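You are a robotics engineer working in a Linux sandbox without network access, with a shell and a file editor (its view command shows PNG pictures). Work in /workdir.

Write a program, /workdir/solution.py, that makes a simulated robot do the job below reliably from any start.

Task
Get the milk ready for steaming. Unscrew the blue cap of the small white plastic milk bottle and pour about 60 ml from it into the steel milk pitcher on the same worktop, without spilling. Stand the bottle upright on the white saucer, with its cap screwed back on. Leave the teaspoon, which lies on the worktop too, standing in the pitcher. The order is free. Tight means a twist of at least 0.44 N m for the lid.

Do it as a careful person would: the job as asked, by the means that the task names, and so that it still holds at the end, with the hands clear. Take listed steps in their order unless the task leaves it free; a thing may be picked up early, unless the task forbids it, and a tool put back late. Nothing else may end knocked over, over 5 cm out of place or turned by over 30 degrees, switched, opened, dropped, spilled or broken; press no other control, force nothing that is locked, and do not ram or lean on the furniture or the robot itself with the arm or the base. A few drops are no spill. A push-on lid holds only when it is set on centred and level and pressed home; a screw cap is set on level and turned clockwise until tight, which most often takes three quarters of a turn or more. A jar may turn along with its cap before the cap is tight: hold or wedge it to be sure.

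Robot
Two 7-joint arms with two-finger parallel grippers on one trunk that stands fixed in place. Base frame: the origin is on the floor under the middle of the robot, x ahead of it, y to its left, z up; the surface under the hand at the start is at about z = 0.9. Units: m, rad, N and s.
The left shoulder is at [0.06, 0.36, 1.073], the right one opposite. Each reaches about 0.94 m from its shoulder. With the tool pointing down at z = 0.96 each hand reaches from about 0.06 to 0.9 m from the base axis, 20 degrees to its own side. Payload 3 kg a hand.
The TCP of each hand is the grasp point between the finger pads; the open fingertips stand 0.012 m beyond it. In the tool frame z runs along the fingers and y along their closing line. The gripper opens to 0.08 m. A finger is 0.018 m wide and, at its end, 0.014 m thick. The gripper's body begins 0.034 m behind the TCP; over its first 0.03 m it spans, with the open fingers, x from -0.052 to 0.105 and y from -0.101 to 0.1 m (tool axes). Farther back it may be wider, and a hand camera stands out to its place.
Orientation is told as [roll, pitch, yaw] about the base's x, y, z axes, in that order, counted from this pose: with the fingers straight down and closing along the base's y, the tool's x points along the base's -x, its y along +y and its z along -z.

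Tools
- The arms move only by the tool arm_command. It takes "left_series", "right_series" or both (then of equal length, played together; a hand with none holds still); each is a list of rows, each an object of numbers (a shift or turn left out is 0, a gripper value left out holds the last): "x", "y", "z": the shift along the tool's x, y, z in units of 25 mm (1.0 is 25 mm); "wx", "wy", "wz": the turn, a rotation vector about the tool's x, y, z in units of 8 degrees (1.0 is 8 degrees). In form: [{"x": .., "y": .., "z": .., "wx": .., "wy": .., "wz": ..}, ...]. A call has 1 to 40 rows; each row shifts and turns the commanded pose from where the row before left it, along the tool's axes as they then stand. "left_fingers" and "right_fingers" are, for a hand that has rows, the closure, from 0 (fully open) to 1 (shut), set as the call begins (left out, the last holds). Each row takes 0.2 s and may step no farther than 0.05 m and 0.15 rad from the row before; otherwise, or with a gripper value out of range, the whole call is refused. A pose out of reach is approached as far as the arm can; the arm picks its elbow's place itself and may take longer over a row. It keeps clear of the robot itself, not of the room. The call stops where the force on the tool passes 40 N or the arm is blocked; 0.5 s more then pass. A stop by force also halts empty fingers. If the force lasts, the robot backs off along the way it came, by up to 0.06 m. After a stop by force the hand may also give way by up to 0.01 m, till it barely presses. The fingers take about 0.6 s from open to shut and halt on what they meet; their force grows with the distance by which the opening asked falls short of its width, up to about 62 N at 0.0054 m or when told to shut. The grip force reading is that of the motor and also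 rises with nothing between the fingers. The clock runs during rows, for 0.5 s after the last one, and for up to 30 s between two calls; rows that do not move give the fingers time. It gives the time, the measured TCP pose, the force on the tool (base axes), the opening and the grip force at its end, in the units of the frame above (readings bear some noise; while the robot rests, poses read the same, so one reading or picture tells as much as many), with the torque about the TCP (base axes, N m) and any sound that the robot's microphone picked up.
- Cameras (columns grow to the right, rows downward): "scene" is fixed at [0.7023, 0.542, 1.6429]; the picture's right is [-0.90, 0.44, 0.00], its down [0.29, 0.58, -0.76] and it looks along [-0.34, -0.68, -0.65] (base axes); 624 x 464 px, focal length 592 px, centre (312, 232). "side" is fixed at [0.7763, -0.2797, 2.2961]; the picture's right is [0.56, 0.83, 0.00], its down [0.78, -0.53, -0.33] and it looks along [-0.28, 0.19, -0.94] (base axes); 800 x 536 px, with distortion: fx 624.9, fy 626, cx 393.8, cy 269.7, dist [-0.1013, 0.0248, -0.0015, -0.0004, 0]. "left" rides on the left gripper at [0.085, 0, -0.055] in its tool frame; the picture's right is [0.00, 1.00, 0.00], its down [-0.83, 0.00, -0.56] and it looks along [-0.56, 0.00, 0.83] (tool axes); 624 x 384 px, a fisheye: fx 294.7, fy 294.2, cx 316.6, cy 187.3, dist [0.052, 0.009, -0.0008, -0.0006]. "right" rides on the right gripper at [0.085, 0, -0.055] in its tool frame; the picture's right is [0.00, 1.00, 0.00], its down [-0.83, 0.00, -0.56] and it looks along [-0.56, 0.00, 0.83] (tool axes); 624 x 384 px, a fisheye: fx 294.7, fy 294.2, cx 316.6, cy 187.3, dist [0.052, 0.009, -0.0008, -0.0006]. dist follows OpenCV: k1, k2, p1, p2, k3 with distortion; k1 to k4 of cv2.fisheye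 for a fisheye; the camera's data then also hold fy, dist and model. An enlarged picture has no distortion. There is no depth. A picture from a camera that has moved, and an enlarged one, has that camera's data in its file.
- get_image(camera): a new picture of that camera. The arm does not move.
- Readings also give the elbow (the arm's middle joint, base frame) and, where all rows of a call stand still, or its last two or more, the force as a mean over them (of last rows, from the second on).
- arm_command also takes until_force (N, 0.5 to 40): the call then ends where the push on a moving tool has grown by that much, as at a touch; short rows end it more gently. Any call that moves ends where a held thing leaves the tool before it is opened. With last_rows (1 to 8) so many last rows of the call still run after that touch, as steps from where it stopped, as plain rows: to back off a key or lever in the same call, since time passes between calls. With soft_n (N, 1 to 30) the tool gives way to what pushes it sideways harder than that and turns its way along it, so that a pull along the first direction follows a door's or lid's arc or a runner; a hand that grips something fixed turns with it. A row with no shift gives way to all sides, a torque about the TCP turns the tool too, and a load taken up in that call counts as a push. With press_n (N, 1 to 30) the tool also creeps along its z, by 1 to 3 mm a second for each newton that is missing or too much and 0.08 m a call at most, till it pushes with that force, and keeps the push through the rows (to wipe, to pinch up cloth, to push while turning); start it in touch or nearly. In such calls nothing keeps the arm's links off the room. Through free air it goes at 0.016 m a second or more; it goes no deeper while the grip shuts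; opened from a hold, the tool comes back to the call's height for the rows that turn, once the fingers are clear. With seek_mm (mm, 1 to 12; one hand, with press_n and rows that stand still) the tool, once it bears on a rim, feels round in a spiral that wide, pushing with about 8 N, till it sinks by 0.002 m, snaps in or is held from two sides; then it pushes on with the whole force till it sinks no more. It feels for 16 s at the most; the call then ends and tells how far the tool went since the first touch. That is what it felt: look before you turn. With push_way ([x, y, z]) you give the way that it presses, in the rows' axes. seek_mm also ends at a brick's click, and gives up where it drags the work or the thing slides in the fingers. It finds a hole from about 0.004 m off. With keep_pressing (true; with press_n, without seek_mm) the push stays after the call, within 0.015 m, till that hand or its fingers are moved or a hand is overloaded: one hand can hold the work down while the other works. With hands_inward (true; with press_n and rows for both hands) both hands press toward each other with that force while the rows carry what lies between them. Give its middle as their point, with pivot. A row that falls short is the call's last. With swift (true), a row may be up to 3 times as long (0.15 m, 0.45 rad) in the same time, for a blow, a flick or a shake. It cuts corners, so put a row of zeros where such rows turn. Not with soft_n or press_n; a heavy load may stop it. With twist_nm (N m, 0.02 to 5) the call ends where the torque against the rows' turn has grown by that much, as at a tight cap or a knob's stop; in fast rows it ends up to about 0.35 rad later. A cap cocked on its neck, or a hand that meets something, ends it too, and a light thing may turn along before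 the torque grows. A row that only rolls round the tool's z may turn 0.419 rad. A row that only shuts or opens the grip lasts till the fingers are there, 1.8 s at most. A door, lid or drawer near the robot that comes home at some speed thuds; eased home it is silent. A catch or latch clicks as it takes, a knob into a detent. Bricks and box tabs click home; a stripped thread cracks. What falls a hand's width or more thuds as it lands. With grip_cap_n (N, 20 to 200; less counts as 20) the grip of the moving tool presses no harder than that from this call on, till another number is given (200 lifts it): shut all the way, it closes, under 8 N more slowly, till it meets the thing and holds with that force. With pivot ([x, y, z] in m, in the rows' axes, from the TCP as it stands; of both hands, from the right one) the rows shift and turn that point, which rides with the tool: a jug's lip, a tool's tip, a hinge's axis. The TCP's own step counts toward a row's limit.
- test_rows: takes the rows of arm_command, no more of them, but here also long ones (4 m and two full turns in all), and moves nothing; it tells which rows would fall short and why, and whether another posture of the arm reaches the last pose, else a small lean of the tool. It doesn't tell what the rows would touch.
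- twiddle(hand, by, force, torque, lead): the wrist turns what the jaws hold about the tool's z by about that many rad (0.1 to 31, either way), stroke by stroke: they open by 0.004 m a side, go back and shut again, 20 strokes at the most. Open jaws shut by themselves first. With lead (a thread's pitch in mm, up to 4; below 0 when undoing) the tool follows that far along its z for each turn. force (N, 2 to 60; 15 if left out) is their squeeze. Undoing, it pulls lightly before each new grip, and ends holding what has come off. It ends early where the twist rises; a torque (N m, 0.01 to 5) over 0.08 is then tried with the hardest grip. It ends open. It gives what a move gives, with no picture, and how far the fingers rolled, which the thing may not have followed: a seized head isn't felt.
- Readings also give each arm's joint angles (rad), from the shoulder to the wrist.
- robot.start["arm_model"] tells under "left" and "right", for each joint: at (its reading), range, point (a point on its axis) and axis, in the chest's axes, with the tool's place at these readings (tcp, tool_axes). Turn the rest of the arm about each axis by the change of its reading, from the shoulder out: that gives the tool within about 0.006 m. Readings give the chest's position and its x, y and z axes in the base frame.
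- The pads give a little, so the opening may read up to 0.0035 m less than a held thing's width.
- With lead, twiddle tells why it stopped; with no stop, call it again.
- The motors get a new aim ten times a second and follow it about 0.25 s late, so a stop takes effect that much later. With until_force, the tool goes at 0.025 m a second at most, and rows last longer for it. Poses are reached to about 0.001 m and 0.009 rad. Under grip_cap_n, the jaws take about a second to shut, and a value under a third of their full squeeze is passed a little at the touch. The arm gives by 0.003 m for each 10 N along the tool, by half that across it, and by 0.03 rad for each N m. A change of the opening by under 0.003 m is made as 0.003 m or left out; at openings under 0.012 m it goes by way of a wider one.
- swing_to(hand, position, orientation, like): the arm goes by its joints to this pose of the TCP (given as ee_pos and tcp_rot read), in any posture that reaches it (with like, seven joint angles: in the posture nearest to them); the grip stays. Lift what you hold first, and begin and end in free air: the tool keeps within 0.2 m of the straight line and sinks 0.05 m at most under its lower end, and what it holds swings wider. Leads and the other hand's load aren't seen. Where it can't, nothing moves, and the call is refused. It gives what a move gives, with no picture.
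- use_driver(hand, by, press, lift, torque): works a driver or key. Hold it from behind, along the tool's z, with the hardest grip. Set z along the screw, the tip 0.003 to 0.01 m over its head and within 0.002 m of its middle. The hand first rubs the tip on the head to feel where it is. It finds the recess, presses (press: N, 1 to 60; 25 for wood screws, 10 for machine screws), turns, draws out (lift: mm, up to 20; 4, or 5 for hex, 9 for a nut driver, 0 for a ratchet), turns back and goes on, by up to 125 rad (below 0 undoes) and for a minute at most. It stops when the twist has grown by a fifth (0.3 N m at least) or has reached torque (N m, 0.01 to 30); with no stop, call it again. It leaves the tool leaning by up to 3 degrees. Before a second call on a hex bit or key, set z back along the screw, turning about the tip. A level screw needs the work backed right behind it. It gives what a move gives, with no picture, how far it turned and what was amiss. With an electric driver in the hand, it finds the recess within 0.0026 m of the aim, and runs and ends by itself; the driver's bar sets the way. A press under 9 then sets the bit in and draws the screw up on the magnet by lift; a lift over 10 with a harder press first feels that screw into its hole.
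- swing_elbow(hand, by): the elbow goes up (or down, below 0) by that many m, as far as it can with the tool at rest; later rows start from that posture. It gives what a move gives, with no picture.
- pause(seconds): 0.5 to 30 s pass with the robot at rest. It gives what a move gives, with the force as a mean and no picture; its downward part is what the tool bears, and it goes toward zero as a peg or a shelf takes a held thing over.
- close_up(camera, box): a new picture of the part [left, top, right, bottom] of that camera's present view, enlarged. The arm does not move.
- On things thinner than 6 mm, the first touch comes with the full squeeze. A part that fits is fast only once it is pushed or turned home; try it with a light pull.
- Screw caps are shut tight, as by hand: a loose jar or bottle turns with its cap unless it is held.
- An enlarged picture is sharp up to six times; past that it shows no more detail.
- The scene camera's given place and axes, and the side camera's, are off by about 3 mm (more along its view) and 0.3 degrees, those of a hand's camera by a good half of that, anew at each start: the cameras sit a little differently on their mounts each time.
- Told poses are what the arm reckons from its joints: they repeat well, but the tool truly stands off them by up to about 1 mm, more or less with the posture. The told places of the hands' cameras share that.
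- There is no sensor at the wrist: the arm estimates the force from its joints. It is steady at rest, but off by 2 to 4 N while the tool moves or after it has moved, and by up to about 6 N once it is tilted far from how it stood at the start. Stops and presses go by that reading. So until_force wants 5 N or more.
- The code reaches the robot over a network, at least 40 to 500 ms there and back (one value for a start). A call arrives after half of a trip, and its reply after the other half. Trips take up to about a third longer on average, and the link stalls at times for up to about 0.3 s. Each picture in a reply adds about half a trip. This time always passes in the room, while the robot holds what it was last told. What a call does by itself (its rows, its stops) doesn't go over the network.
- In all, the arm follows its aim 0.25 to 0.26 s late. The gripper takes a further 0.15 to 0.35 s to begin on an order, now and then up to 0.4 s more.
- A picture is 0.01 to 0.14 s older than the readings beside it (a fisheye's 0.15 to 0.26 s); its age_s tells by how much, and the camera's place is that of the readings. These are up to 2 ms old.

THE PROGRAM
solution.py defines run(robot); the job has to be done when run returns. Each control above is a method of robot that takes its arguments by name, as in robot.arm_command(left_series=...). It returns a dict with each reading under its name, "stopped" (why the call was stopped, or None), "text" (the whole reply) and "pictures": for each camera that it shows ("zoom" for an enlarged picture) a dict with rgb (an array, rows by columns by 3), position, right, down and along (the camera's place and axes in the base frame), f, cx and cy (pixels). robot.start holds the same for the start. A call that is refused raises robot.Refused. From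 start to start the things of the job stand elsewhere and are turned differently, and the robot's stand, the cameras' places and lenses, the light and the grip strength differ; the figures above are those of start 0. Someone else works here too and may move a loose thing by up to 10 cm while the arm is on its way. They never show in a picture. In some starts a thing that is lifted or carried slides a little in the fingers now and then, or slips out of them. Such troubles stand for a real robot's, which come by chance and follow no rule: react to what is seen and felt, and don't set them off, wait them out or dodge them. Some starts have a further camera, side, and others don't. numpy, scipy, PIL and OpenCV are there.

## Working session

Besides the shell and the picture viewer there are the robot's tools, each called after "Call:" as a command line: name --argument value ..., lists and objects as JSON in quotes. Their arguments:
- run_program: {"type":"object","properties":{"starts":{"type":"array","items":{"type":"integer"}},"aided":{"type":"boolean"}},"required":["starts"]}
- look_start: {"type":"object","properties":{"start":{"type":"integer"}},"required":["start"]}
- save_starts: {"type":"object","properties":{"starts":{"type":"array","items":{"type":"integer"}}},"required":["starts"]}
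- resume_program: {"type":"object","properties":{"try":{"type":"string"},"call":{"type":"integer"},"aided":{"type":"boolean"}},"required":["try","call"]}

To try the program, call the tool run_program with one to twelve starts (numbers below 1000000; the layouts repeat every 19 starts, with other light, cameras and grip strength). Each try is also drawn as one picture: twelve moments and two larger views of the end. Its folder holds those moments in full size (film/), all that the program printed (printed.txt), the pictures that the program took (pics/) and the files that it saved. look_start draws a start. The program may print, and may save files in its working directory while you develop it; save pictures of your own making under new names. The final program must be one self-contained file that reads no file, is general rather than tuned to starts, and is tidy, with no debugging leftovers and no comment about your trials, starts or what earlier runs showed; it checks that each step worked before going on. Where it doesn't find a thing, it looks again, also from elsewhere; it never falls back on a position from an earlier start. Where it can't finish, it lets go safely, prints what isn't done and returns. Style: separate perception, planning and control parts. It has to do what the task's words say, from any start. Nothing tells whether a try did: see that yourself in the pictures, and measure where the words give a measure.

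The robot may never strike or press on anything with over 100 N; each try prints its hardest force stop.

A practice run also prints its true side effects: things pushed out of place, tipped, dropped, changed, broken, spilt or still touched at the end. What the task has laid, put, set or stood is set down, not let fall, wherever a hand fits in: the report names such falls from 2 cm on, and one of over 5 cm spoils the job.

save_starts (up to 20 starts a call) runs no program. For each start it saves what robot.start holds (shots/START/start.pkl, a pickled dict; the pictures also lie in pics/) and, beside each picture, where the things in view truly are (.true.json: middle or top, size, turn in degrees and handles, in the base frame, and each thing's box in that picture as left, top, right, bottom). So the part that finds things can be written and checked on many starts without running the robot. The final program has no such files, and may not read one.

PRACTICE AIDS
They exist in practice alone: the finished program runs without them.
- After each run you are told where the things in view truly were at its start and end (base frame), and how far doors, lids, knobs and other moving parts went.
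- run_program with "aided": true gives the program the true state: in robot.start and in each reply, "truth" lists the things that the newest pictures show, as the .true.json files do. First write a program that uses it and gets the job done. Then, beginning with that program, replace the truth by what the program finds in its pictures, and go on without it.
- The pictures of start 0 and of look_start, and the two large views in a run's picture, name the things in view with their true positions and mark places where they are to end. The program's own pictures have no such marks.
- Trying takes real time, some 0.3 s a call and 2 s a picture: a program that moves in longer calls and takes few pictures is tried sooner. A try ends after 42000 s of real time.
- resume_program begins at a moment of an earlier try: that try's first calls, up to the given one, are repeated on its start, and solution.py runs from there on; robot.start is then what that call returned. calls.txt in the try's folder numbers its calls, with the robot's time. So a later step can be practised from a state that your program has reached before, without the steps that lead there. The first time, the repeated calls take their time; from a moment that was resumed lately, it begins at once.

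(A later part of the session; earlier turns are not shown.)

```bash
cd /workdir/dev; cat s_c.py
```

```text
CAP_RADIUS, CAP_HEIGHT, CAP_TOP = 0.021, 0.016, 0.156
RIM_RADIUS, RIM_HEIGHT = 0.031, 0.097
SAUCER_RADIUS, SAUCER_HEIGHT = 0.06, 0.017
ROUND_TOPS = {'bottle': (CAP_RADIUS, CAP_TOP), 'pitcher': (RIM_RADIUS, RIM_HEIGHT),
              'saucer': (SAUCER_RADIUS, SAUCER_HEIGHT)}


def ring(radius, z, angles=np.linspace(-np.pi, np.pi, 90, endpoint=False)):
    return level(angles) * np.reshape(radius, (-1, 1)) + z * Z


def rim(start, end, count):
    """A stretch of the pitcher's rim; the spout is at angle 0."""
    angles = np.linspace(start, end, count)
    return ring(np.interp(np.degrees(np.abs(wrap(angles))), [0, 5, 10, 15, 20, 25, 32],
                          [0.0388, 0.0382, 0.0366, 0.0346, 0.033, 0.032, 0.0309]), RIM_HEIGHT, angles)


def spoon_height(along):
    """How high a lying spoon is, so far from its middle toward the bowl."""
    return np.interp(along, [-0.07, -0.055, -0.04, 0.018, 0.07], [0.002, 0.002, 0.0035, 0.013, 0.0105])


def spoon_half_width(along):
    return np.maximum(np.interp(along, [-0.06, -0.03, 0.018], [0.0042, 0.0037, 0.0018]),
                      0.0141 * np.sqrt(np.clip(1 - ((along - 0.0487) / 0.0217) ** 2, 0, 1)))


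def spoon_edges(start, end, count):
    along = np.linspace(start, end, count)
    return [np.stack([along, side * spoon_half_width(along), spoon_height(along)], -1) for side in (1, -1)]


# The edges that each thing shows, in its own frame, grouped in parts that must all be seen.
OUTLINES = {
    'bottle': [[ring(CAP_RADIUS - 0.0003, CAP_TOP - 0.0003)]],
    'saucer': [[ring(SAUCER_RADIUS, SAUCER_HEIGHT)]],
    'pitcher': [[rim(0.5, 2 * np.pi - 0.5, 90)], [rim(-0.5, 0.5, 30)]],
    'spoon': [spoon_edges(-0.066, -0.026, 20), spoon_edges(-0.024, 0.018, 20), spoon_edges(0.029, 0.069, 24)],
}


def edge_field(image, sigma):
    """Edge directions as doubled angles, of length near 1 where an edge outdoes the usual texture."""
    down, across = np.gradient(blur(image, sigma))
    power = down ** 2 + across ** 2
    usual = np.median(np.r_[power[power > 1e-9], 1e-9])
    field = np.dstack([across ** 2 - down ** 2, 2 * across * down]) / (power + 4 * usual)[..., None]
    return field.astype(np.float32)


def fine_detail(view):
    """Contrast finer than the worktop's speckle, as polished steel shows it."""
    power = blur((blur(view.grey, 0.7) - blur(view.grey, 1.6)) ** 2, 1.5)
    return np.log1p(power / (np.median(power) + 1e-9))


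def colour_fit(name, view):
    """From 0 to 1 for each pixel: how well its colour suits the thing's top."""
    if name == 'bottle':
        return np.clip(view.blue / 0.2, 0, 1)
    if name == 'saucer':
        return np.clip((view.grey - np.float32(np.percentile(view.grey, 20))) / 0.6, 0, 1)
    return np.ones_like(view.grey)


def mosaic(views, plane, feature, sharpness):
    """The mean of a feature over the views that see each point, the closest views counting most."""
    total, weights = 0, 1e-3
    for view in views:
        reach = np.linalg.norm(plane - view.position, axis=-1)
        seen = view.sample(view.grey, plane)[1]
        weight = (seen * (0.001 * view.picture['f'] / reach) ** sharpness)[..., None]
        total, weights = total + np.atleast_3d(feature(view)) * weight, weights + weight
    return (total / weights).astype(np.float32)


def round_top_score(name, views, grid):
    radius, height = ROUND_TOPS[name]
    plane = grid.points(TABLE + height)
    field = mosaic(views, plane, lambda view: edge_field(view.sample(view.grey, plane)[0], 0.7), 2)
    colour = mosaic(views, plane, lambda view: view.sample(colour_fit(name, view), plane)[0], 2)
    cells = np.arange(-int(radius / grid.step) - 4, int(radius / grid.step) + 5)
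    offset = cells[None] + 1j * cells[:, None]
    band = np.exp(-0.5 * (np.abs(offset) - radius / grid.step) ** 2)
    kernel = band / band.sum() * np.exp(2j * np.angle(offset))
    edges = cv2.filter2D(field[..., 0], -1, kernel.real) + cv2.filter2D(field[..., 1], -1, kernel.imag)
    return edges * blur(colour, 0.4 * radius / grid.step) ** 2, np.zeros(grid.shape)


def spoon_score(views, grid):
    """A spoon is a shiny bowl and a shiny handle with plain worktop around them."""
    plane = grid.points(TABLE + 0.008)
    detail = mosaic(views, plane, lambda view: view.sample(fine_detail(view), plane)[0], 4)[..., 0]
    across, along = np.meshgrid(*[np.arange(-0.09, 0.0901, grid.step)] * 2)
    yaws = np.arange(-np.pi, np.pi, np.pi / 36)
    scores = []
    for yaw in yaws:
        u, v = along * np.cos(yaw) + across * np.sin(yaw), across * np.cos(yaw) - along * np.sin(yaw)
        outside = np.maximum(np.abs(v) - spoon_half_width(u), np.abs(u) - 0.07)
        masks = [(outside < 0) & (u > 0.028), (outside < 0.001) & (u < 0.028),
                 (outside > 0.008) & (outside < 0.018)]
        bowl, handle, around = [cv2.filter2D(detail, -1, mask / mask.sum()) for mask in masks]
        scores.append(np.minimum(bowl - around, 2 * (handle - around)))
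    return np.max(scores, 0), yaws[np.argmax(scores, 0)]


def search(name, views, low, high, count=4):
    """The likeliest places (x, y, z, yaw) of a thing on the worktop between two corners."""
    grid = Grid(np.subtract(low[:2], 0.09), np.add(high[:2], 0.09), 0.002 if name == 'spoon' else 0.00125)
    score, yaws = spoon_score(views, grid) if name == 'spoon' else round_top_score(name, views, grid)
    score[((grid.xy < low[:2]) | (grid.xy > high[:2])).any(-1)] = -1
    places = []
    for _ in range(count):
        cell = np.unravel_index(score.argmax(), score.shape)
        places.append(np.r_[grid.xy[cell], TABLE, yaws[cell]])
        score[np.linalg.norm(grid.xy - grid.xy[cell], axis=-1) < 0.04] = -1
    return places


def outline_score(view, parts):
    """A function that tells, for many poses of an outline, how well the picture's edges run along it."""
    field = edge_field(view.grey, 0.8)

    def score(turns, origins, tolerance):
        soft = blur(field, max(tolerance / view.pixel_size(origins[0] + turns[0] @ parts[0][0][0]), 0.8))
        scores = []
        for lines in parts:
            points = np.concatenate(lines) @ turns.transpose(0, 2, 1) + origins[:, None]
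            tangents = np.concatenate([np.gradient(line, axis=0) for line in lines]) @ turns.transpose(0, 2, 1)
            way = view.project(points + 0.1 * tangents) - view.project(points)
            doubled = 2 * np.arctan2(way[..., 1], way[..., 0])
            edges, inside = view.sample(soft, points)
            along = -(edges[..., 0] * np.cos(doubled) + edges[..., 1] * np.sin(doubled))
            scores.append((along * inside).sum(1) / np.maximum(inside.sum(1), 0.5 * inside.shape[1]))
        return 0.5 * (np.mean(scores, 0) + np.min(scores, 0))

    return score


def border_score(view, borders, facing):
    """A function that tells, for many poses of a round thing, how well its borders show in a picture."""

    def score(turns, origins, tolerance):
        pixel = view.pixel_size(origins[0])
        width, total = max(tolerance, 1.2 * pixel), 0
        for image, radius, z, middle, half, (out, up) in borders:
            angles = facing + np.radians(np.linspace(middle - half, middle + half, 40))
            soft = blur(view.blue / 0.15 if image == 'blue' else view.grey / 0.3, 0.7 * width / pixel)
            sides = [ring(radius + step * out, z + step * up, angles) @ turns.transpose(0, 2, 1) + origins[:, None]
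                     for step in (-width, width)]
            total += np.tanh(view.sample(soft, sides[0])[0] - view.sample(soft, sides[1])[0]).mean(1)
        return total / len(borders)

    return score


def best_pose(score, axes, origin, moves, reaches, steps=(0.001, 0.0004, 0.00016)):
    """The best pose, and its score, within so many steps along each of the moves (shift and turn)."""
    for step in steps:
        twists = step * np.array(list(itertools.product(*[range(-n, n + 1) for n in reaches]))) @ moves
        turns = Rotation.from_rotvec(twists[:, 3:]).as_matrix() @ axes
        best = score(turns, origin + twists[:, :3], 0.6 * step).argmax()
        axes, origin, reaches = turns[best], origin + twists[best, :3], np.minimum(reaches, 3)
    return axes, origin, score(axes[None], origin[None], 0)[0]


def refine(name, view, place):
    """The place near this one at which a thing's outline fits a close view, and how well (0 to 1)."""
    parts = OUTLINES[name]
    moves = np.diag([1, 1, 0, 0, 0, 20])[[0, 1, 5]]
    axes, origin, fit = best_pose(outline_score(view, parts[:1] if name == 'pitcher' else parts), turn(Z, place[3]),
                                  place[:3], moves, [7, 7, 5 * (name == 'spoon')])
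    if name == 'pitcher':
        axes, origin, fit = best_pose(outline_score(view, parts), axes, origin, moves[2:], [157], [0.001])
    colour, seen = view.sample(colour_fit(name, view), origin + parts[0][0][None] * [0.8, 0.8, 1])
    return np.r_[origin, bearing(axes[:, 0])], fit * (colour * seen).sum() / max(seen.sum(), 1)


# Arcs at which a round thing's picture changes: the picture (blue or grey), radius, height over the
# thing's top, middle and half-width in degrees from the camera's side, and the way (out, up) it fades.
CAP_TOP_BORDERS = [('blue', 0.0205, 0, 180, 70, (1, 0)), ('grey', 0.0205, 0, 0, 60, (1, 0))]
BORDERS = {
    'cap': CAP_TOP_BORDERS + [('blue', CAP_RADIUS, -CAP_HEIGHT, 0, 60, (0, -1))],
    'bottle': CAP_TOP_BORDERS + [('blue', CAP_RADIUS, -0.0203, 0, 60, (0, -1))],
    'body': [('grey', 0.0167, 0, 0, 90, (-1, 0)), ('grey', 0.0167, 0, 180, 90, (-1, 0)),
             ('blue', 0.0183, -0.014, 0, 65, (-1, 0)), ('blue', 0.0208, -0.0185, 0, 80, (1, 0))],
}
# The spoon's outline as it hangs over its tip, with its hollow toward -x.
SPOON_TIP = np.array([0.07, 0, 0.0105])
HANGING_SPOON = [[(line - SPOON_TIP)[:, ::-1] * [-1, 1, -1] for line in lines] for lines in OUTLINES['spoon']]


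def locate_held(name, view, axes, origin, hinge):
    """The pose near this one of a thing that may have slid and swung about the fingers' closing line."""
    if name == 'spoon':
        moves = np.array([[*axes[:, 2], 0, 0, 0], [*np.cross(hinge, -2 * axes[:, 2]), *(20 * hinge)],
                          [*hinge, 0, 0, 0]])
        view.free[:] = 1
        return best_pose(outline_score(view, HANGING_SPOON[1:]), axes, origin, moves, [14, 14, 3])
    sight = unit(origin - view.position)
    across = unit(np.cross(sight, hinge))
    depth = 25 * np.linalg.norm(origin - view.position)
    moves = np.vstack([np.c_[[across, np.cross(sight, across), depth * sight], np.zeros((3, 3))],
                       np.r_[0, 0, 0, 40 * hinge]])
    score = border_score(view, BORDERS[name], bearing(-sight @ axes))
    axes, origin, _ = best_pose(score, axes, origin, moves, [12, 10, 4, 0], [0.001])
    return best_pose(score, axes, origin, moves, [3, 3, 2, 4], [0.001, 0.0004, 0.00016, 0.00006])


def handle_contrast(view, pitcher):
    """How clearly a spoon's handle crosses the plain milk, in a view from over the pitcher."""
    grid = Grid(pitcher[:2] - 0.04, pitcher[:2] + 0.04, 0.0005)
    grey = view.sample(view.grey, grid.points(TABLE + RIM_HEIGHT))[0]
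    inner = np.linalg.norm(grid.xy - pitcher[:2], axis=-1) < 0.017
    across, along = np.meshgrid(*[np.arange(-0.012, 0.0121, grid.step)] * 2)
    best = 0
    for yaw in np.arange(0, np.pi, np.pi / 24):
        u, v = along * np.cos(yaw) + across * np.sin(yaw), across * np.cos(yaw) - along * np.sin(yaw)
        bands = [(np.abs(u) < 0.008) & (np.abs(v - offset) < 0.001) for offset in (-0.005, 0, 0.005)]
        left, middle, right = [cv2.filter2D(grey, -1, band / band.sum()) for band in bands]
        ridge = np.maximum(np.minimum(left, right) - middle, middle - np.maximum(left, right))
        best = max(best, ridge[inner].max())
    return best


def wall_radius(height):
    """The pitcher's inner radius at this height over the worktop."""
    return np.interp(height, [0.02, 0.042, 0.052, 0.062, 0.082, RIM_HEIGHT],
                     [0.041, 0.0384, 0.0368, 0.0349, 0.031, 0.0304])


def milk_below(height):
    """The ml that the pitcher holds up to this height, give or take a constant."""
    heights = np.linspace(0, height, 200)
    return np.mean(np.pi * wall_radius(heights) ** 2) * height * 1e6


def milk_level(view, pitcher, low, high):
    """The height, between two bounds, of the line where the milk meets the pitcher's far wall."""
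    heights = np.arange(low - 0.002, high + 0.002, 0.0001)
    angles = bearing(pitcher[:3] - view.position) + np.radians(np.linspace(-60, 60, 120))
    wall = pitcher[:3] + level(angles) * wall_radius(heights)[:, None, None] + heights[:, None, None] * Z
    grey, seen = view.sample(view.grey, wall)
    sight = view.position - wall
    crossing = wall + sight * (pitcher[2] + RIM_HEIGHT - wall[..., 2:]) / sight[..., 2:]
    seen &= np.linalg.norm((crossing - pitcher[:3])[..., :2], axis=-1) < RIM_RADIUS - 0.003
    slope = np.gradient(cv2.GaussianBlur(grey, (0, 0), sigmaX=3, sigmaY=3), axis=0)
    score = ((np.tanh(np.abs(slope) / 0.015) * seen).sum(1) / np.maximum(seen.sum(1), 30))[20:-20]
    return heights[20 + score.argmax()], score.max()
```

```bash
cd /workdir/dev; cat s_d.py
```

```text
# ======================================================================================= planning

BOTTLE_HEIGHT, LIP_RADIUS = 0.153, 0.018
BOTTLE_PROFILE = ([0, 0.1, 0.112, 0.123, 0.133, 0.139, 0.14, BOTTLE_HEIGHT],
                  [0.036, 0.036, 0.033, 0.027, 0.021, 0.021, LIP_RADIUS, LIP_RADIUS])
CAP_GRASP, SAUCER_FLOOR, PITCHER_FLOOR = 0.152, 0.008, 0.005
CRUISE, CARRY = 1.16, 1.19
TARGET_ML = 60
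TILTS = np.radians(np.arange(20, 91, 2.5))
NO_LOAD = np.zeros((0, 4))
PARK = {'left': pose_at([0.42, 0.34, 1.38]), 'right': pose_at([0.42, -0.55, 1.37])}
# Where the bottle's lip is while both hands work on it, and the right hand's pose for that.
MEETING = np.array([0.52, 0.0455, 1.242])
STATION = pose_at(MEETING - [0, 0.0055, 0.092], np.pi / 2, np.pi / 2)
SURVEY = [{'left': pose_at([x, 0.12, z], heading, pitch), 'right': pose_at([x, -0.22, z], -heading, pitch)}
          for x, z, heading, pitch in ((0.42, 1.27, 0, -0.35), (0.48, 1.28, 1.0, -0.2), (0.56, 1.24, 0, -0.25),
                                       (0.64, 1.25, -1.4, -0.3), (0.72, 1.19, 0, 0))]
BOTTLE_BALLS = [(-0.006, 0.025), (-0.022, 0.028), (-0.05, 0.039), (-0.075, 0.039), (-0.1, 0.039), (-0.128, 0.045)]
LOAD_BALLS = {'bottle': BOTTLE_BALLS, 'body': BOTTLE_BALLS, 'cap': [(-0.008, 0.024)],
              'spoon': [(0.013, 0.015), (0.03, 0.015), (0.05, 0.007), (0.065, 0.007), (0.08, 0.007)]}


class Hold:
    """How a hand holds the bottle (by its cap), the bottle's body, the cap or the spoon.

    Each has its z axis up when it is upright, and its origin at the cap's top, the bottle's lip or
    the spoon's tip."""

    def __init__(self, name, pose, axes, origin):
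        self.name, self.axes, self.origin = name, axes_of(pose).T @ axes, to_tool(pose, origin)
        self.balls = np.array([np.r_[self.origin + z * self.axes[:, 2], radius] for z, radius in LOAD_BALLS[name]])

    def place(self, pose):
        """The thing's axes and origin with the hand at this pose."""
        return axes_of(pose) @ self.axes, to_base(pose, self.origin)

    def pose_for(self, origin, heading, tilt=0.0):
        """The hand's pose that puts the thing there, with its top tilted toward the heading."""
        axes = turn(Z, heading) @ turn(Y, tilt) @ self.axes.T
        return pose_of(origin - axes @ self.origin, axes, heading)


def cylinders_of(name, place):
    """Upright cylinders (x, y, radius, top) that cover a thing."""
    parts = {'bottle': [(0, 0.037, 0.125), (0, 0.023, CAP_TOP)],
             'saucer': [(0, SAUCER_RADIUS, 0.018)],
             'pitcher': [(0, 0.042, 0.05), (0, 0.035, RIM_HEIGHT), (0.028, 0.012, RIM_HEIGHT),
                         (-0.046, 0.011, 0.095), (-0.066, 0.011, 0.09)],
             'spoon': [(along, 0.016, 0.014) for along in np.linspace(-0.056, 0.056, 5)]}[name]
    return [np.r_[(place[:3] + along * level(place[3]))[:2], radius, place[2] + top]
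            for along, radius, top in parts]


class Room:
    """What is known of the worktop: where the things on it are, and how much room there is."""

    def __init__(self, places, bare, open_space):
        self.places, self.bare, self.open_space = places, bare, open_space

    def clearance(self, balls, ignore=()):
        """The least distance from the balls to the things."""
        x, y, radius, top = np.array([part for name, place in self.places.items() if name not in ignore
                                      for part in cylinders_of(name, place)] + [(0, 0, 0, 0)]).T
        sideways = np.maximum(np.hypot(balls[:, :1] - x, balls[:, 1:2] - y) - radius, 0)
        return (np.hypot(sideways, np.maximum(balls[:, 2:3] - top, 0)) - balls[:, 3:]).min()

    def crowding(self, balls):
        """A cost for coming near the clutter, whose height isn't known."""
        gap = self.open_space[WORKTOP.cells(balls)] - balls[:, 3]
        low = np.clip((1.26 - (balls[:, 2] - balls[:, 3])) / 0.12, 0, 1)
        return 12 * np.max(low * np.clip(1 - gap / 0.07, 0, None) ** 2)

    def free_spots(self, radius):
        """Bare spots in front of the robot with this much room around them."""
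        spots = np.array(list(itertools.product(np.arange(0.42, 0.71, 0.04), np.arange(-0.24, 0.17, 0.04), [TABLE])))
        return [spot for spot in spots if self.bare[WORKTOP.cells(spot)] > radius
                and self.clearance(np.r_[spot, radius][None]) > 0]


class Arm:
    """The kinematics of one arm. The robot places the elbow itself, so the shoulder counts as a ball joint."""

    def __init__(self, start, hand):
        model, chest = start['arm_model'][hand], np.array(start['chest axes']).T
        self.at = np.array(model['at'])
        self.low, self.high = np.array([(-np.inf, np.inf)] * 3 + list(model['range'][3:])).T
        self.points = np.array(model['point']) @ chest.T + start['chest position']
        self.spindles = np.array([unit(chest @ axis) for axis in model['axis']])
        self.tcp = chest @ model['tcp'] + start['chest position']
        self.axes = Rotation.from_matrix(chest @ np.array(model['tool_axes']).T).as_matrix()
        self.shoulder = self.points[0]
        self.side = 1 if hand == 'left' else -1

    def forward(self, joints):
        turns = Rotation.from_rotvec(self.spindles * (joints - self.at)[:, None]).as_matrix()
        rotation, offset, points, spindles = np.eye(3), np.zeros(3), np.empty((7, 3)), np.empty((7, 3))
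        for i in range(7):
            points[i], spindles[i] = rotation @ self.points[i] + offset, rotation @ self.spindles[i]
            rotation = rotation @ turns[i]
            offset = points[i] - rotation @ self.points[i]
        return rotation @ self.tcp + offset, rotation @ self.axes, points, spindles

    def inverse(self, pose, joints):
        """The joints near these that reach the pose, with the joints' places; None if there are none."""
        goal = axes_of(pose)
        for attempt in range(12):
            tcp, axes, points, spindles = self.forward(joints)
            error = np.r_[pose[:3] - tcp, 0.3 * Rotation.from_matrix(goal @ axes.T).as_rotvec()]
            if np.linalg.norm(error) < 0.001:
                return joints, points
            jacobian = np.vstack([np.cross(spindles, tcp - points).T, 0.3 * spindles.T])
            elbow_up = 3 * np.cross(spindles, points[3] - points)[:, 2] * (np.arange(7) < 3)
            spare = np.linalg.svd(jacobian)[2][-1]
            step = jacobian.T @ np.linalg.solve(jacobian @ jacobian.T + 2e-4 * np.eye(6), error)
            step += spare * (spare @ elbow_up) * (attempt < 2)
            joints = np.clip(joints + step * min(1, 0.4 / np.abs(step).max()), self.low + 0.05, self.high - 0.05)
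        return None

    def trace(self, joints, poses):
        """How strained the arm gets along these poses, and balls that cover its forearm on the way."""
        strain, balls = 0, []
        for pose in poses:
            solution = self.inverse(pose, joints)
            if solution is None:
                return None
            joints, points = solution
            margin = min((joints - self.low).min(), (self.high - joints).min(), joints[3] - 0.4)
            strain = max(strain, 3 * max(0, 1 - margin / 0.4) ** 2)
            balls += [np.r_[point, 0.065] for point in np.linspace(points[3], points[5], 6)]
        return strain, np.array(balls)

    def wound(self, pose):
        """The same pose, with its heading counted so that the wrist can turn to it."""
        middle = bearing(pose[:3] - self.shoulder) - self.side * np.pi / 4
        return np.r_[pose[:3], middle + wrap(pose[3] - middle), pose[4:]]

    def stretch(self, pose):
        along = axes_of(pose)[:, 2]
        way = pose[:3] - 0.207 * along - self.shoulder
        return np.linalg.norm(way - 0.088 * unit(way - (way @ along) * along))

    def drawn_in(self, pose):
        """The pose, moved toward the shoulder as far as it takes to reach it with ease."""
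        while self.stretch(pose) > 0.7 and apart(pose, self.shoulder) > 0.3:
            pose = shifted(pose, 0.005 * level(bearing(self.shoulder - pose[:3])))
        return pose

    def route(self, start, goal, height):
        """Poses that lead from one pose to another: up to this height, across and down."""
        if apart(start, goal) < 0.03 and np.abs(goal - start)[3:].max() < 0.3:
            return [goal]
        ends = [self.drawn_in(np.r_[at_height(pose, max(pose[2], height)), pose[3:]]) for pose in (start, goal)]
        return [ends[0]] * int(start[2] < height - 0.01) + [ends[1]] * int(goal[2] < height - 0.01) + [goal]


def densely(poses, stride=0.04, swing=0.2):
    return [poses[0]] + [pose for first, second in zip(poses, poses[1:])
                         for pose in np.linspace(first, second, steps_between(first, second, stride, swing) + 1)[1:]]


class Option:
    """One way to do a step: the poses that a hand goes through, and what speaks against it."""

    def __init__(self, hand, poses, cost, load=NO_LOAD, gap=0.08, ignore=(), height=CRUISE, **details):
        self.hand, self.poses, self.cost = hand, poses, cost
        self.load, self.gap, self.ignore, self.height = load, gap, ignore, height
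        self.__dict__.update(details)

    def balls(self, poses):
        own = np.vstack([HAND_BALLS, NO_LOAD if self.gap is None else finger_balls(self.gap), self.load])
        return np.vstack([balls_at(pose, own) for pose in poses])

    def follow(self, before, after):
        """Carries the poses along with a thing that has moved from one place to another."""
        swing = wrap(after[3] - before[3])
        self.poses = [np.r_[after[:3] + turn(Z, swing) @ (pose[:3] - before[:3]), pose[3] + swing, pose[4:]]
                      for pose in self.poses]


def least_gap(first, second):
    return (cdist(first[:, :3], second[:, :3]) - first[:, 3:] - second[:, 3]).min()


class Planner:
    """Lists the ways to do each step, and ranks them."""

    def __init__(self, start):
        self.arms = {hand: Arm(start, hand) for hand in HANDS}
        self.room = None

    def rank(self, options, state, avoid, enough=12):
        """The options that the arms can carry out from their present (pose, joints), best first.

        `avoid` holds, for each hand, the balls that it has to keep clear of."""
        rough = []
        for option in options:
            arm = self.arms[option.hand]
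            if max(arm.stretch(pose) for pose in option.poses) > 0.716:
                continue
            unwind = arm.wound(option.poses[0]) - option.poses[0]
            option.poses = [pose + unwind for pose in option.poses]
            balls = option.balls(densely(option.poses, 0.025))
            gap = min(self.room.clearance(balls, option.ignore), least_gap(balls, avoid[option.hand]) - 0.025)
            if gap > 0.002:
                option.cost += 6 * max(0, 1 - gap / 0.025) ** 2
                rough.append((option.cost + self.room.crowding(balls), option))
        ranked = []
        for least, option in sorted(rough, key=lambda entry: entry[0]):
            if len(ranked) >= enough and least > min(entry[0] for entry in ranked):
                break
            arm, (pose, joints) = self.arms[option.hand], state[option.hand]
            option.route = arm.route(pose, option.poses[0], option.height)
            path = densely([pose] + option.route + option.poses[1:])[1:]
            traced = arm.trace(joints, path)
            if traced is not None:
                strain, balls = traced[0], np.vstack([option.balls(path), traced[1]])
                if least_gap(balls, avoid[option.hand]) > 0.01:
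                    ranked.append((max(least, option.cost + self.room.crowding(balls)) + strain, option))
        return [option for _, option in sorted(ranked, key=lambda entry: entry[0])]

    def facing(self, hand, point):
        return bearing(point[:3] - self.arms[hand].shoulder)

    def viewpoints(self, hand, name, load, attempt):
        """Poses from which a hand looks down at a thing, from elsewhere at each attempt."""
        place, height = self.room.places[name], 1.2 + 0.07 * (attempt // 3)
        back, aside = ((0, 0), (0.03, 0.1), (0.03, -0.1), (0.12, 0), (-0.06, -0.1), (-0.06, 0.1))[attempt]
        for swing in np.radians([0, 30, -30, 60, -60]):
            heading = self.facing(hand, place) + swing
            position = at_height(place, height) + aside * level(heading + np.pi / 2) - back * level(heading)
            yield Option(hand, [self.arms[hand].drawn_in(pose_at(position, heading))], abs(swing), load,
                         ignore=list(self.room.places), height=height)

    def lookouts(self, hand, toward, sides):
        """Poses from which a hand sees the milk meet the pitcher's wall, to the sides of a bearing."""
        pitcher = self.room.places['pitcher']
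        for side, slope, reach in itertools.product(np.radians(np.arange(-sides, sides + 1, 15)), np.radians([52, 60]),
                                                    (0.27, 0.32)):
            way = level(toward + side)
            eye = pitcher[:3] + 0.07 * Z + reach * (np.cos(slope) * way + np.sin(slope) * Z)
            pose = pose_at(np.zeros(3), bearing(-way), np.radians(68) - slope)
            spout = max(0, 1 - abs(wrap(bearing(-way) - pitcher[3])) / 1.0)
            cost = abs(abs(side) - 1.1) + spout + 4 * slope + 5 * reach
            yield Option(hand, [shifted(pose, eye - to_base(pose, CAMERA))], cost, gap=2 * CAP_RADIUS, height=1.28)

    # ---- the bottle, by its cap

    def cap_pitch(self, hand, *places):
        """The least pitch of the hand with which it reaches the cap at all these places, or None."""
        for pitch in 0, 0.25, 0.5:
            poses = [pose_at(at_height(place, place[2] + CAP_GRASP + 0.03), self.facing(hand, place), pitch)
                     for place in places]
            if max(self.arms[hand].stretch(pose) for pose in poses) < 0.707:
                return pitch
        return None

    def cap_grasps(self, hand, onward):
        bottle = self.room.places['bottle']
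        pitch = self.cap_pitch(hand, bottle, *onward) or 0
        for swing in np.radians([0, 25, -25, 50, -50, 80, -80]):
            grasp = pose_at(bottle[:3] + CAP_GRASP * Z, self.facing(hand, bottle) + swing, pitch)
            hover = self.arms[hand].drawn_in(shifted(grasp, 0.09 * Z))
            yield Option(hand, [hover, shifted(grasp, 0.03 * Z), grasp], abs(swing), ignore=['bottle'])

    def settings(self, hand, hold, spots):
        """Ways to put what a hand holds down on one of the (spot, cost)."""
        height, tilt = {'bottle': (CAP_TOP, 0), 'cap': (CAP_HEIGHT, 0), 'spoon': (SPOON_TIP[2], np.pi / 2)}[hold.name]
        for (spot, cost), swing in itertools.product(spots, np.radians([0, 30, -30, 60, -60])):
            heading = self.facing(hand, spot) + swing
            end = hold.pose_for(spot + height * Z - SPOON_TIP[0] * np.sin(tilt) * level(heading), heading, tilt)
            hover = self.arms[hand].drawn_in(shifted(end, 0.06 * Z))
            yield Option(hand, [hover, shifted(end, 0.02 * Z), end], cost + abs(swing), hold.balls, 2 * CAP_RADIUS,
                         ['saucer'] * bool(spot[2] > TABLE), CARRY, place=np.r_[spot, heading + np.pi])

    def relay_spots(self, radius, goal):
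        """Roomy spots that both hands reach, the nearer to a goal the better."""
        spots = [(spot, 8 * apart(spot, goal) + 20 * max(0, 0.14 - self.room.clearance(np.r_[spot, 0][None])))
                 for spot in self.room.free_spots(radius)
                 if all(self.cap_pitch(hand, spot) == 0 for hand in HANDS)]
        return sorted(spots, key=lambda entry: entry[1])[:12]

    # ---- pouring

    def pour_pose(self, hold, heading, tilt):
        """The pose that tilts the bottle so far, with its lip as low over the pitcher as is safe."""
        pitcher = self.room.places['pitcher']
        ahead, _, up = (turn(Z, heading) @ turn(Y, tilt)).T
        mouth = pitcher[:3] + RIM_HEIGHT * Z - 0.013 * level(heading) - LIP_RADIUS * ahead
        walls = [ring(wall_radius(z) + 0.001, z) for z in np.arange(0.03, RIM_HEIGHT, 0.005)]
        handle = [(-x, y, 0.094) for x in np.arange(0.03, 0.078, 0.004) for y in (-0.008, 0, 0.008)]
        surface = pitcher[:3] + np.vstack(walls + [rim(-np.pi, np.pi, 120), handle]) @ turn(Z, pitcher[3]).T
        for rise in np.arange(0.016, 0.2, 0.001):
            way = surface - mouth - rise * Z
            height = way @ up + BOTTLE_HEIGHT
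            radial = np.linalg.norm(np.cross(way, up), axis=1) - np.interp(height, *BOTTLE_PROFILE)
            beyond = np.maximum(-height, height - BOTTLE_HEIGHT)
            if np.hypot(np.maximum(radial, 0), np.maximum(beyond, 0)).min() > 0.006:
                break
        return hold.pose_for(mouth + rise * Z, heading, tilt), rise

    def pours(self, hold):
        pitcher = self.room.places['pitcher']
        for swing in np.radians(np.arange(10, 121, 10)):
            heading = self.facing('right', pitcher) + swing
            poses, rises = zip(*[self.pour_pose(hold, heading, tilt) for tilt in np.radians([20, 40, 60, 85])])
            entry = hold.pose_for(at_height(hold.place(poses[0])[1], MEETING[2] - 0.02), heading, 0.15)
            stretch = max(self.arms['right'].stretch(pose) for pose in poses)
            cost = abs(swing - 1.0) + 200 * rises[2] + 20 * max(0, stretch - 0.55)
            yield Option('right', [entry, *poses], cost, gap=0.072, ignore=['spoon'], height=entry[2], heading=heading)

    # ---- the spoon

    def spoon_grasps(self, for_standing):
        """Pinches of the handle. For standing the spoon, the hand leans well back over its end."""
        spoon = self.room.places['spoon']
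        if for_standing:
            ways = itertools.product([-0.032], [np.pi], np.radians([-35, -42, -28]), [0],
                                     np.radians([0, 15, -15, 30, -30]))
        else:
            ways = itertools.product([-0.02, -0.005, 0.01], [0, np.pi], np.radians([0, 15, -15, 30, -30]),
                                     np.radians([0, 10, -10, 20, -20]), np.radians([0, 20, -20, 40, -40]))
        for hand, (along, flip, pitch, roll, skew) in itertools.product(HANDS, list(ways)):
            gap = 0.022 + 0.03 * abs(np.tan(skew))
            grasp = pose_at(np.zeros(3), spoon[3] + flip + skew, pitch, roll)
            corners = itertools.product((-0.009, 0.009), (-gap / 2 - 0.014, gap / 2 + 0.014), [0.012])
            lift = 0.001 - to_base(grasp, np.array(list(corners)))[:, 2].min()
            pinch = to_base(grasp, np.array([0.009 * np.sign(pitch), 0, 0.012]))
            if pinch[2] + lift > spoon_height(along) - 0.002:
                continue
            middle = spoon[:3] + along * level(spoon[3])
            grasp = shifted(grasp, middle - at_height(pinch, -lift))
            if (balls_at(grasp, HAND_BALLS) @ [0, 0, 1, -1]).min() < TABLE + 0.002:
                continue
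            tip = middle + (SPOON_TIP[0] - along) * level(spoon[3] + skew) + SPOON_TIP[2] * Z
            hold = Hold('spoon', grasp, turn(Z, spoon[3] + skew + np.pi) @ turn(Y, np.pi / 2), tip)
            hover = self.arms[hand].drawn_in(shifted(grasp, 0.14 * Z))
            cost = 3 * abs(skew) + 4 * abs(roll) + 2 * abs(pitch + 0.61 * for_standing) + 10 * abs(along + 0.005)
            yield Option(hand, [hover, shifted(grasp, 0.025 * Z), grasp], cost, gap=gap, ignore=['spoon'], hold=hold)

    def spoon_standings(self, hand, hold):
        """Ways to stand the held spoon on the pitcher's floor, leaning a little."""
        pitcher = self.room.places['pitcher']
        for swing in np.radians(np.arange(-180, 180, 20)):
            heading = self.facing(hand, pitcher) + swing
            end = hold.pose_for(pitcher[:3] + PITCHER_FLOOR * Z - 0.02 * level(heading), heading, np.radians(9))
            up = hold.place(end)[0][:, 2]
            yield Option(hand, [shifted(end, 0.125 * up), shifted(end, 0.015 * up), end], 0.3 * abs(swing),
                         gap=None, height=1.21, heading=heading)


def bottle_capacity(tilt):
    """The ml that stay in the bottle at this tilt."""
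    heights = np.linspace(0, BOTTLE_HEIGHT, 200)
    radius = np.interp(heights, *BOTTLE_PROFILE) - 0.001
    cut = np.clip(((heights - BOTTLE_HEIGHT) / np.tan(tilt) + radius[-1]) / radius, -1, 1)
    return np.mean(radius ** 2 * (np.arccos(cut) - cut * np.sqrt(1 - cut ** 2))) * BOTTLE_HEIGHT * 1e6


class Dosing:
    """Steers the bottle's tilt so that the flow eases off as the pitcher fills."""

    def __init__(self, tilt, clock, poured):
        self.capacities = np.array([bottle_capacity(each) for each in TILTS])
        self.tilt, self.clock, self.poured = tilt, clock, poured

    def update(self, clock, poured):
        """Takes a new reading and sets the next tilt. If the target will be met before the next
        reading, tells in how many seconds the bottle has to start tilting back."""
        cycle, gain = clock - self.clock, max(poured - self.poured, 0)
        self.clock, self.poured = clock, poured
        flow, missing = gain / cycle, TARGET_ML - poured
        wait = missing / max(flow, 0.1) - 0.2 - 0.5 * cycle
        if wait < cycle:
            return max(wait, 0)
        wanted = np.clip(missing / (2.5 * cycle), 2, 8)
        capacity = np.interp(self.tilt, TILTS, self.capacities) - np.clip(gain + 2.5 * (wanted - flow), -5, 20)
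        self.tilt = min(np.interp(-capacity, -self.capacities, TILTS), self.tilt + np.radians(8))
        return None
```

```bash
cd /workdir/dev; cat s_e.py wrap.py x1.py x2.py build.sh lg.sh
```

```text
# ======================================================================================== control

class Trouble(Exception):
    """A step didn't work."""


class Body:
    """Moves the robot's arms, fingers and cameras, and keeps its latest readings."""

    def __init__(self, robot):
        self.robot, self.readings = robot, robot.start
        self.heading = dict.fromkeys(HANDS, 0.0)
        self.trim = dict.fromkeys(HANDS, np.zeros(6))
        self.hold = dict.fromkeys(HANDS)

    def call(self, control, **arguments):
        try:
            reply = getattr(self.robot, control)(**arguments)
        except self.robot.Refused as refusal:
            raise Trouble(f'the robot refused a call ({refusal})') from refusal
        if 'left_ee_pos' in reply:
            self.readings = reply
        return reply

    def pose(self, hand):
        axes = Rotation.from_euler('xyz', self.readings[hand + '_tcp_rot']).as_matrix() @ DOWN
        return pose_of(self.readings[hand + '_ee_pos'], axes, self.heading[hand])

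    def state(self):
        return {hand: (self.pose(hand), np.array(self.readings[hand + '_joint angles'])) for hand in HANDS}

    def gap(self, hand):
        return self.readings[hand + '_finger_gap']

    def holds(self, hand):
        return self.hold[hand] and self.hold[hand].name

    def load(self, hand):
        return self.hold[hand].balls if self.hold[hand] else NO_LOAD

    def balls(self, hand):
        return balls_at(self.pose(hand), np.vstack([HAND_BALLS, finger_balls(self.gap(hand)), self.load(hand)]))

    def rows(self, hand, poses):
        rows = []
        for first, second in zip([self.pose(hand)] + poses, poses):
            axes = axes_of(first)
            shift = (second - first)[:3] @ axes / 0.025
            swing = Rotation.from_matrix(axes.T @ axes_of(second)).as_rotvec() / np.radians(8)
            rows.append(dict(zip(('x', 'y', 'z', 'wx', 'wy', 'wz'), map(float, [*shift, *swing]))))
        return rows

    def can_follow(self, hand, poses):
        """Whether the robot itself finds that the hand can go through these poses."""
        path = densely([self.pose(hand)] + poses, 0.3, 0.7)[1:]
        try:
            reply = self.call('test_rows', **{hand + '_series': self.rows(hand, path)})
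        except Trouble:
            return False
        return 'would fall short' not in reply['text']

    def play(self, paths, **options):
        """Takes the hands through equally long lists of poses, a row each; tells why they stopped."""
        count = len(next(iter(paths.values())))
        for first in range(0, count, 40):
            parts = {hand: path[first:first + 40] for hand, path in paths.items()}
            reply = self.call('arm_command', **options,
                              **{hand + '_series': self.rows(hand, part) for hand, part in parts.items()})
            self.heading.update({hand: part[-1][3] for hand, part in parts.items()})
            if reply['stopped']:
                return reply['stopped']
        return None

    def eased(self, hand, poses, pace, count=None):
        """Poses for the rows that lead through these, gently starting and stopping at each."""
        path = []
        for first, second in zip([self.pose(hand)] + poses, poses):
            rows = count or steps_between(first, second, 0.031 * pace, 0.093 * pace) + 1
            path += [first + (second - first) * (1 - np.cos(np.pi * k / rows)) / 2 for k in range(1, rows + 1)]
        return path

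    def move(self, hand, *poses, pace=1.0):
        pace *= {'body': 0.55, 'bottle': 0.7, 'spoon': 0.8}.get(self.holds(hand), 1)
        stopped = self.play({hand: self.eased(hand, list(poses), pace) + [poses[-1]]})
        miss = self.pose(hand) - poses[-1]
        if stopped or np.linalg.norm(miss[:3]) > 0.006 or np.linalg.norm(miss[3:]) > 0.06:
            raise Trouble(f'the {hand} hand did not get where it was sent ({stopped or "it fell short"})')

    def move_both(self, goals):
        count = max(len(self.eased(hand, [goal], 1.0)) for hand, goal in goals.items())
        stopped = self.play({hand: self.eased(hand, [goal], 1.0, count) + [goal] for hand, goal in goals.items()})
        if stopped:
            raise Trouble(f'the hands were stopped ({stopped})')

    def touch(self, hand, goal, force=6.0):
        """Moves slowly toward a pose until the hand meets something; tells whether it did."""
        start = self.pose(hand)
        path = list(np.linspace(start, goal, steps_between(start, goal, 0.002, 0.05) + 1)[1:])
        return bool(self.play({hand: path}, until_force=force))

    def fingers(self, hand, gap, force=200, rows=5):
        self.call('arm_command', **{hand + '_series': [{'x': 0}] * rows, hand + '_fingers': 1 - gap / 0.08},
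                  grip_cap_n=force)
        return self.gap(hand)

    def grip(self, hand, force):
        return self.fingers(hand, 0, force, 9)

    def twiddle(self, hand, **arguments):
        before = self.readings[hand + '_joint angles'][6]
        reply = self.call('twiddle', hand=hand, **arguments)
        self.heading[hand] += (reply[hand + '_joint angles'][6] - before) * (1 if hand == 'left' else -1)
        return reply

    def seen(self, picture, hand):
        own = np.vstack([HAND_BALLS[:7], finger_balls(self.gap(hand)), self.load(hand)])
        hidden = np.vstack([balls_at(self.pose(hand), own), self.balls(other(hand))])
        return View(picture, hand, self.trim[hand]).hide(hidden)

    def look(self, hand):
        return self.seen(self.call('get_image', camera=hand)['pictures'][hand], hand)

    def zoom(self, wide, point, radius):
        """An enlarged picture of what lies around a point in a hand's wide view; None if out of sight."""
        middle, half = wide.project(point), radius / wide.pixel_size(point)
        size = np.array(wide.grey.shape[::-1])
        if ((middle < 0.3 * half) | (middle > size - 0.3 * half)).any():
            return None
        return self.zoom_box(wide.camera, np.r_[np.maximum(middle - half, 0), np.minimum(middle + half, size)])

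    def zoom_box(self, hand, box):
        return self.seen(self.call('close_up', camera=hand, box=[int(edge) for edge in box])['pictures']['zoom'], hand)




# ---------------------------------------------------------------- dev only
import pickle, traceback, time, sys
np.set_printoptions(precision=4, suppress=True, linewidth=220)
LOG = open('log.txt', 'w')
def log(*a): print(*a, file=LOG, flush=True)
TRUTH = {}
class Proxy:
    def __init__(s, r): s.r = r; s.start = r.start; s.Refused = r.Refused; s.n = 0; s.last = r.start; s.shown = {}; s.note(r.start)
    def note(s, o):
        for t in o.get('truth') or []:
            TRUTH[t['name']] = t
            if t['name'] in ('milk bottle', 'lid', 'teaspoon', 'milk pitcher', 'saucer'):
                k = (t['centre'], t['yaw'], t['tilt'])
                if s.shown.get(t['name']) != k: s.shown[t['name']] = k; log('      T', t['name'], *k)
    def __getattr__(s, name):
        def f(**kw):
            s.n += 1
            fr = [x.name for x in traceback.extract_stack() if x.name in vars(Job)]
            short = {k: (len(v) if k.endswith('series') else np.round(v, 3).tolist() if isinstance(v, float) else v) for k, v in kw.items()}
            try: o = getattr(s.r, name)(**kw)
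            except Exception as e: log(s.n, name, short, 'REFUSED', e); raise
            if name == 'test_rows':
                if 'short' in o['text']: log(s.n, 'test', o['text'][:200])
                return o
            if 'left_ee_pos' in o: s.last = o
            l = s.last
            hs = [h for h in HANDS if h + '_series' in kw or kw.get('hand') == h]
            log(s.n, f"t={l['clock']:.1f}", '/'.join(fr[-2:]), name, str(short).replace("'", '').replace('_series', ''), *[f"| {h[0]} {l[h+'_ee_pos']} {l[h+'_tcp_rot']} F{l[h+'_contact_force']} g{l[h+'_finger_gap']} {l[h+'_gripper_force']} el{np.round(l[h+'_elbow'],2).tolist()}" for h in hs], '| STOP ' + str(o['stopped']) if o.get('stopped') else '')
            if name == 'twiddle' or o.get('stopped') or 'sound' in o['text']: log('   ', {k: v for k, v in o.items() if k not in ('text', 'pictures', 'truth', 'clock', 'stopped') and not any(w in k for w in ('chest', 'joint', 'elbow', 'left_', 'right_'))}, [l[h + '_ft_torque'] for h in hs])
            s.note(o)
            return o
        return f
_seen = Body.seen
def seen(self, picture, hand):
    v = _seen(self, picture, hand); v.n = self.robot.n
    pickle.dump(dict(pic=picture, hand=hand, trim=self.trim[hand], free=np.packbits(v.free), pose={h: self.pose(h) for h in HANDS}, gap={h: self.gap(h) for h in HANDS}, truth={k: t for k, t in TRUTH.items() if k in ('milk bottle', 'lid', 'teaspoon', 'milk pitcher', 'saucer')}, clock=self.readings['clock'], state=self.state(), where=[x.name for x in traceback.extract_stack() if x.name in vars(Job)], places=dict(JOB[0].places), hold={h: k and (k.name, k.axes, k.origin) for h, k in self.hold.items()}), open(f'v{v.n:03d}.pkl', 'wb'))
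    return v
Body.seen = seen
JOB = []
_init = Job.__init__
def init(self, robot): _init(self, robot); JOB.append(self)
Job.__init__ = init
_refine = refine
def refine(name, view, place):
    p, f = _refine(name, view, place)
    if JOB[0].planner.room: log('   refine', name, p, round(f, 2))
    return p, f
_held = locate_held
def locate_held(name, view, axes, origin, hinge):
    a, o, f = _held(name, view, axes, origin, hinge)
    log('   held', name, 'shift', ((o - origin) * 1e3).round(1), 'swing', round(np.degrees(Rotation.from_matrix(a @ axes.T).as_rotvec() @ hinge), 1), 'at', o, 'fit', round(f, 2)); return a, o, f
_ml = milk_level
def milk_level(*a):
    h, sc = _ml(*a); b = JOB[0].body; log('   level', round(h * 1e3, 1), 'ml', round(milk_below(h), 1), 'score', round(sc, 2), 'tilt', round(np.degrees(np.arccos(b.hold['right'].place(b.pose('right'))[0][2, 2])), 1), 't', b.readings['clock']); return h, sc
_hc = handle_contrast
def handle_contrast(*a):
    c = _hc(*a); log('   contrast', c); return c
_trouble = Trouble.__init__
def trouble(self, *a): _trouble(self, *a); log('   TROUBLE', *a)
Trouble.__init__ = trouble
_choose = Job.choose
def choose(self, *a, **k):
    t = time.time(); o = _choose(self, *a, **k)
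    log('   choose', o and (o.hand, o.poses[-1], round(o.cost, 2)), round(time.time() - t, 1), 's'); return o
Job.choose = choose
_survey = Job.survey
def survey(self, *a):
    _survey(self, *a); log('   survey', self.places, {h: t * 1e3 for h, t in self.body.trim.items()})
    r = self.planner.room; pickle.dump(dict(places=dict(r.places), bare=r.bare, open=r.open_space, trim=self.body.trim, start={k: v for k, v in self.body.robot.start.items() if k != 'pictures'}), open('room.pkl', 'wb'))
Job.survey = survey
def resumed(robot, name, call):
    import glob
    P = Proxy(robot); P.n = call; R = pickle.load(open(f'/workdir/runs/{name}/room.pkl', 'rb'))
    st = P.start; P.start = R['start']; job = Job(P); P.start = st; b = job.body; b.readings = st; b.trim = R['trim']
    f = [f for f in sorted(glob.glob(f'/workdir/runs/{name}/v*.pkl')) if int(f[-7:-4]) <= call][-1]; d = pickle.load(open(f, 'rb'))
    job.places.update(d['places']); job.planner.room = Room(job.places, R['bare'], R['open'])
    for h in HANDS:
        b.heading[h] = d['pose'][h][3]
        if d['hold'][h] and b.gap(h) < 0.075:
            p = d['pose'][h]; n, a, o = d['hold'][h]; b.hold[h] = Hold(n, p, axes_of(p) @ a, to_base(p, o))
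    pickle.dump(R, open('room.pkl', 'wb'))
    return job
_run = run
def run(robot):
    try: _run(Proxy(robot))
    except Exception: log(traceback.format_exc()); print(traceback.format_exc()[-300:])
def run(robot):
    try: experiment(robot)
    except Exception: log(traceback.format_exc()); print(traceback.format_exc()[-300:])
def experiment(robot):
    job = resumed(robot, '009_start47', 95); b = job.body
    b.hold['left'] = None; p = b.pose('left'); A = axes_of(p)
    def test(tag):
        b.fingers('left', 0.06); b.look('left'); d = np.array(TRUTH['lid']['centre']) - b.pose('left')[:3]; log('   >>>', tag, 'offset', d @ A)
        return abs(d @ A[:, 1]) < 0.004
    b.grip('left', 20)
    if test('regrip'): return
    b.fingers('left', 0.046); b.move('left', shifted(p, -0.003 * Z), pace=.3)
    if test('press 3'): return
    b.fingers('left', 0.046); b.move('left', shifted(p, -0.007 * Z), pace=.3)
    if test('press 7'): return
    b.fingers('left', 0.046); b.move('left', shifted(p, -0.007 * Z) + [0, 0, 0, .5, 0, 0], pace=.3); A = axes_of(b.pose('left'))
    if test('press 7 turn'): return
_main = run
def run(robot):
    sp = [t for t in robot.start['truth'] if t['name'] == 'teaspoon'][0]['centre']
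    near = lambda x, y: abs(sp[0] - x) + abs(sp[1] - y) < .012
    try:
        if near(.606, .125): spoons(Job(Proxy(robot)), 0)
        elif near(.78, .141): spoons(Job(Proxy(robot)), 1)
        elif near(.573, .096): sticking(Job(Proxy(robot)))
        else: _main(robot)
    except Exception: log(traceback.format_exc()); print(traceback.format_exc()[-200:])
def spoons(job, v):
    b = job.body; job.survey(); job.park('right')
    k = 0
    for skew, mode in itertools.product((15, 30, 0), ('60', '20', 'pos', 'pre')):
      for sign in (1, -1):
        k += 1; pitch = (-28, -35, -42)[(k + v) % 3]
        def opts():
            for o in job.planner.spoon_grasps(True):
                sk = np.degrees(wrap(o.poses[2][3] - job.places['spoon'][3] - np.pi))
                if o.hand == 'left' and abs(sk - sign * skew) < 2 and abs(np.degrees(-o.poses[2][5]) - pitch) < 1: yield o
        try: o = job.approach('spoon', opts)
        except Trouble: continue
        b.move('left', shifted(o.poses[2], 0.006 * Z), pace=0.7)
        if b.touch('left', shifted(o.poses[2], -0.005 * Z), 5.0): b.move('left', shifted(b.pose('left'), 0.0007 * Z))
        t0 = TRUTH['teaspoon']['tilt']
        if mode == 'pre': b.fingers('left', 0.012); b.fingers('left', 0.009)
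        g = b.fingers('left', 0.004, 200, 7) if mode == 'pos' else b.grip('left', 60 if mode == '60' else 20)
        p = b.pose('left'); t1 = TRUTH['teaspoon']['tilt']; b.play({'left': [shifted(p, z * Z) for z in (.003, .007, .01, .01)]}); b.look('left')
        log('   >>>', skew * sign, mode, pitch, 'was', t0, 'gap', g, b.gap('left'), b.readings['left_gripper_force'], 'tilt', t1, TRUTH['teaspoon']['tilt'], TRUTH['teaspoon']['centre'][2])
        b.play({'left': [shifted(p, z * Z) for z in (.006, .002, .001)]}); b.fingers('left', 0.025); b.move('left', o.poses[0])
        job.places['spoon'] = np.r_[TRUTH['teaspoon']['centre'][:2], TABLE, np.radians(TRUTH['teaspoon']['yaw'])]
def sticking(job):
    b = job.body; job.survey(); job.lift_bottle('left'); job.hand_over(); b.hold['left'] = None; b.fingers('left', 0.06)
    rng = np.random.default_rng(1); top = np.array(TRUTH['lid']['centre']) + 0.008 * Z
    for k, (force, depth) in itertools.product(range(9), ((60, .009), (60, .004), (38, .009), (38, .004), (60, .007))):
        p = pose_at(top - (depth + rng.uniform(-.001, .001)) * Z + np.r_[rng.normal(0, .001, 2), 0], -1.2 + rng.uniform(-.25, .25))
        b.move('left', p); g = b.grip('left', force); b.play({'left': [shifted(p, z * Z) for z in (.001, .002, .002, .002, .001, 0)]})
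        b.fingers('left', 0.052); F = np.array(b.readings['left_contact_force']); off = to_tool(b.pose('left'), np.array(TRUTH['lid']['centre']))
        log('   >>>', force, depth, g, b.gap('left'), 'Fy', round(F @ axes_of(p)[:, 1], 1), 'off', round(off[1] * 1e3, 1))
        if abs(F @ axes_of(p)[:, 1]) > 4: b.fingers('left', 0.08); log('   >>>>> stuck?', b.readings['left_contact_force'], b.gap('left'))
#!/bin/bash
# build.sh [extra dev files...]  (no args = final, clean)
cd /workdir/dev; cat s_?.py "$@" > ../solution.py; python3 -c "import ast;ast.parse(open('/workdir/solution.py').read())"; wc -l ../solution.py
#!/bin/bash
# lg.sh run from to
awk -v a=$2 -v b=$3 '/^[0-9]+ /{n=$1} n>=a&&n<=b' /workdir/runs/$1/log.txt | grep -v "get_image\|close_up\|{'stopped in" | sed -E 's/arm_command //; s/ el\[[^]]*\]//; s/grip_cap_n/cap/; s/np.float64//; s/array//g; s/; the commanded.*//; s/stopped in row/row/; s/the force on the tool changed by as much as was asked/touch/' | cut -c1-${4:-210}
```

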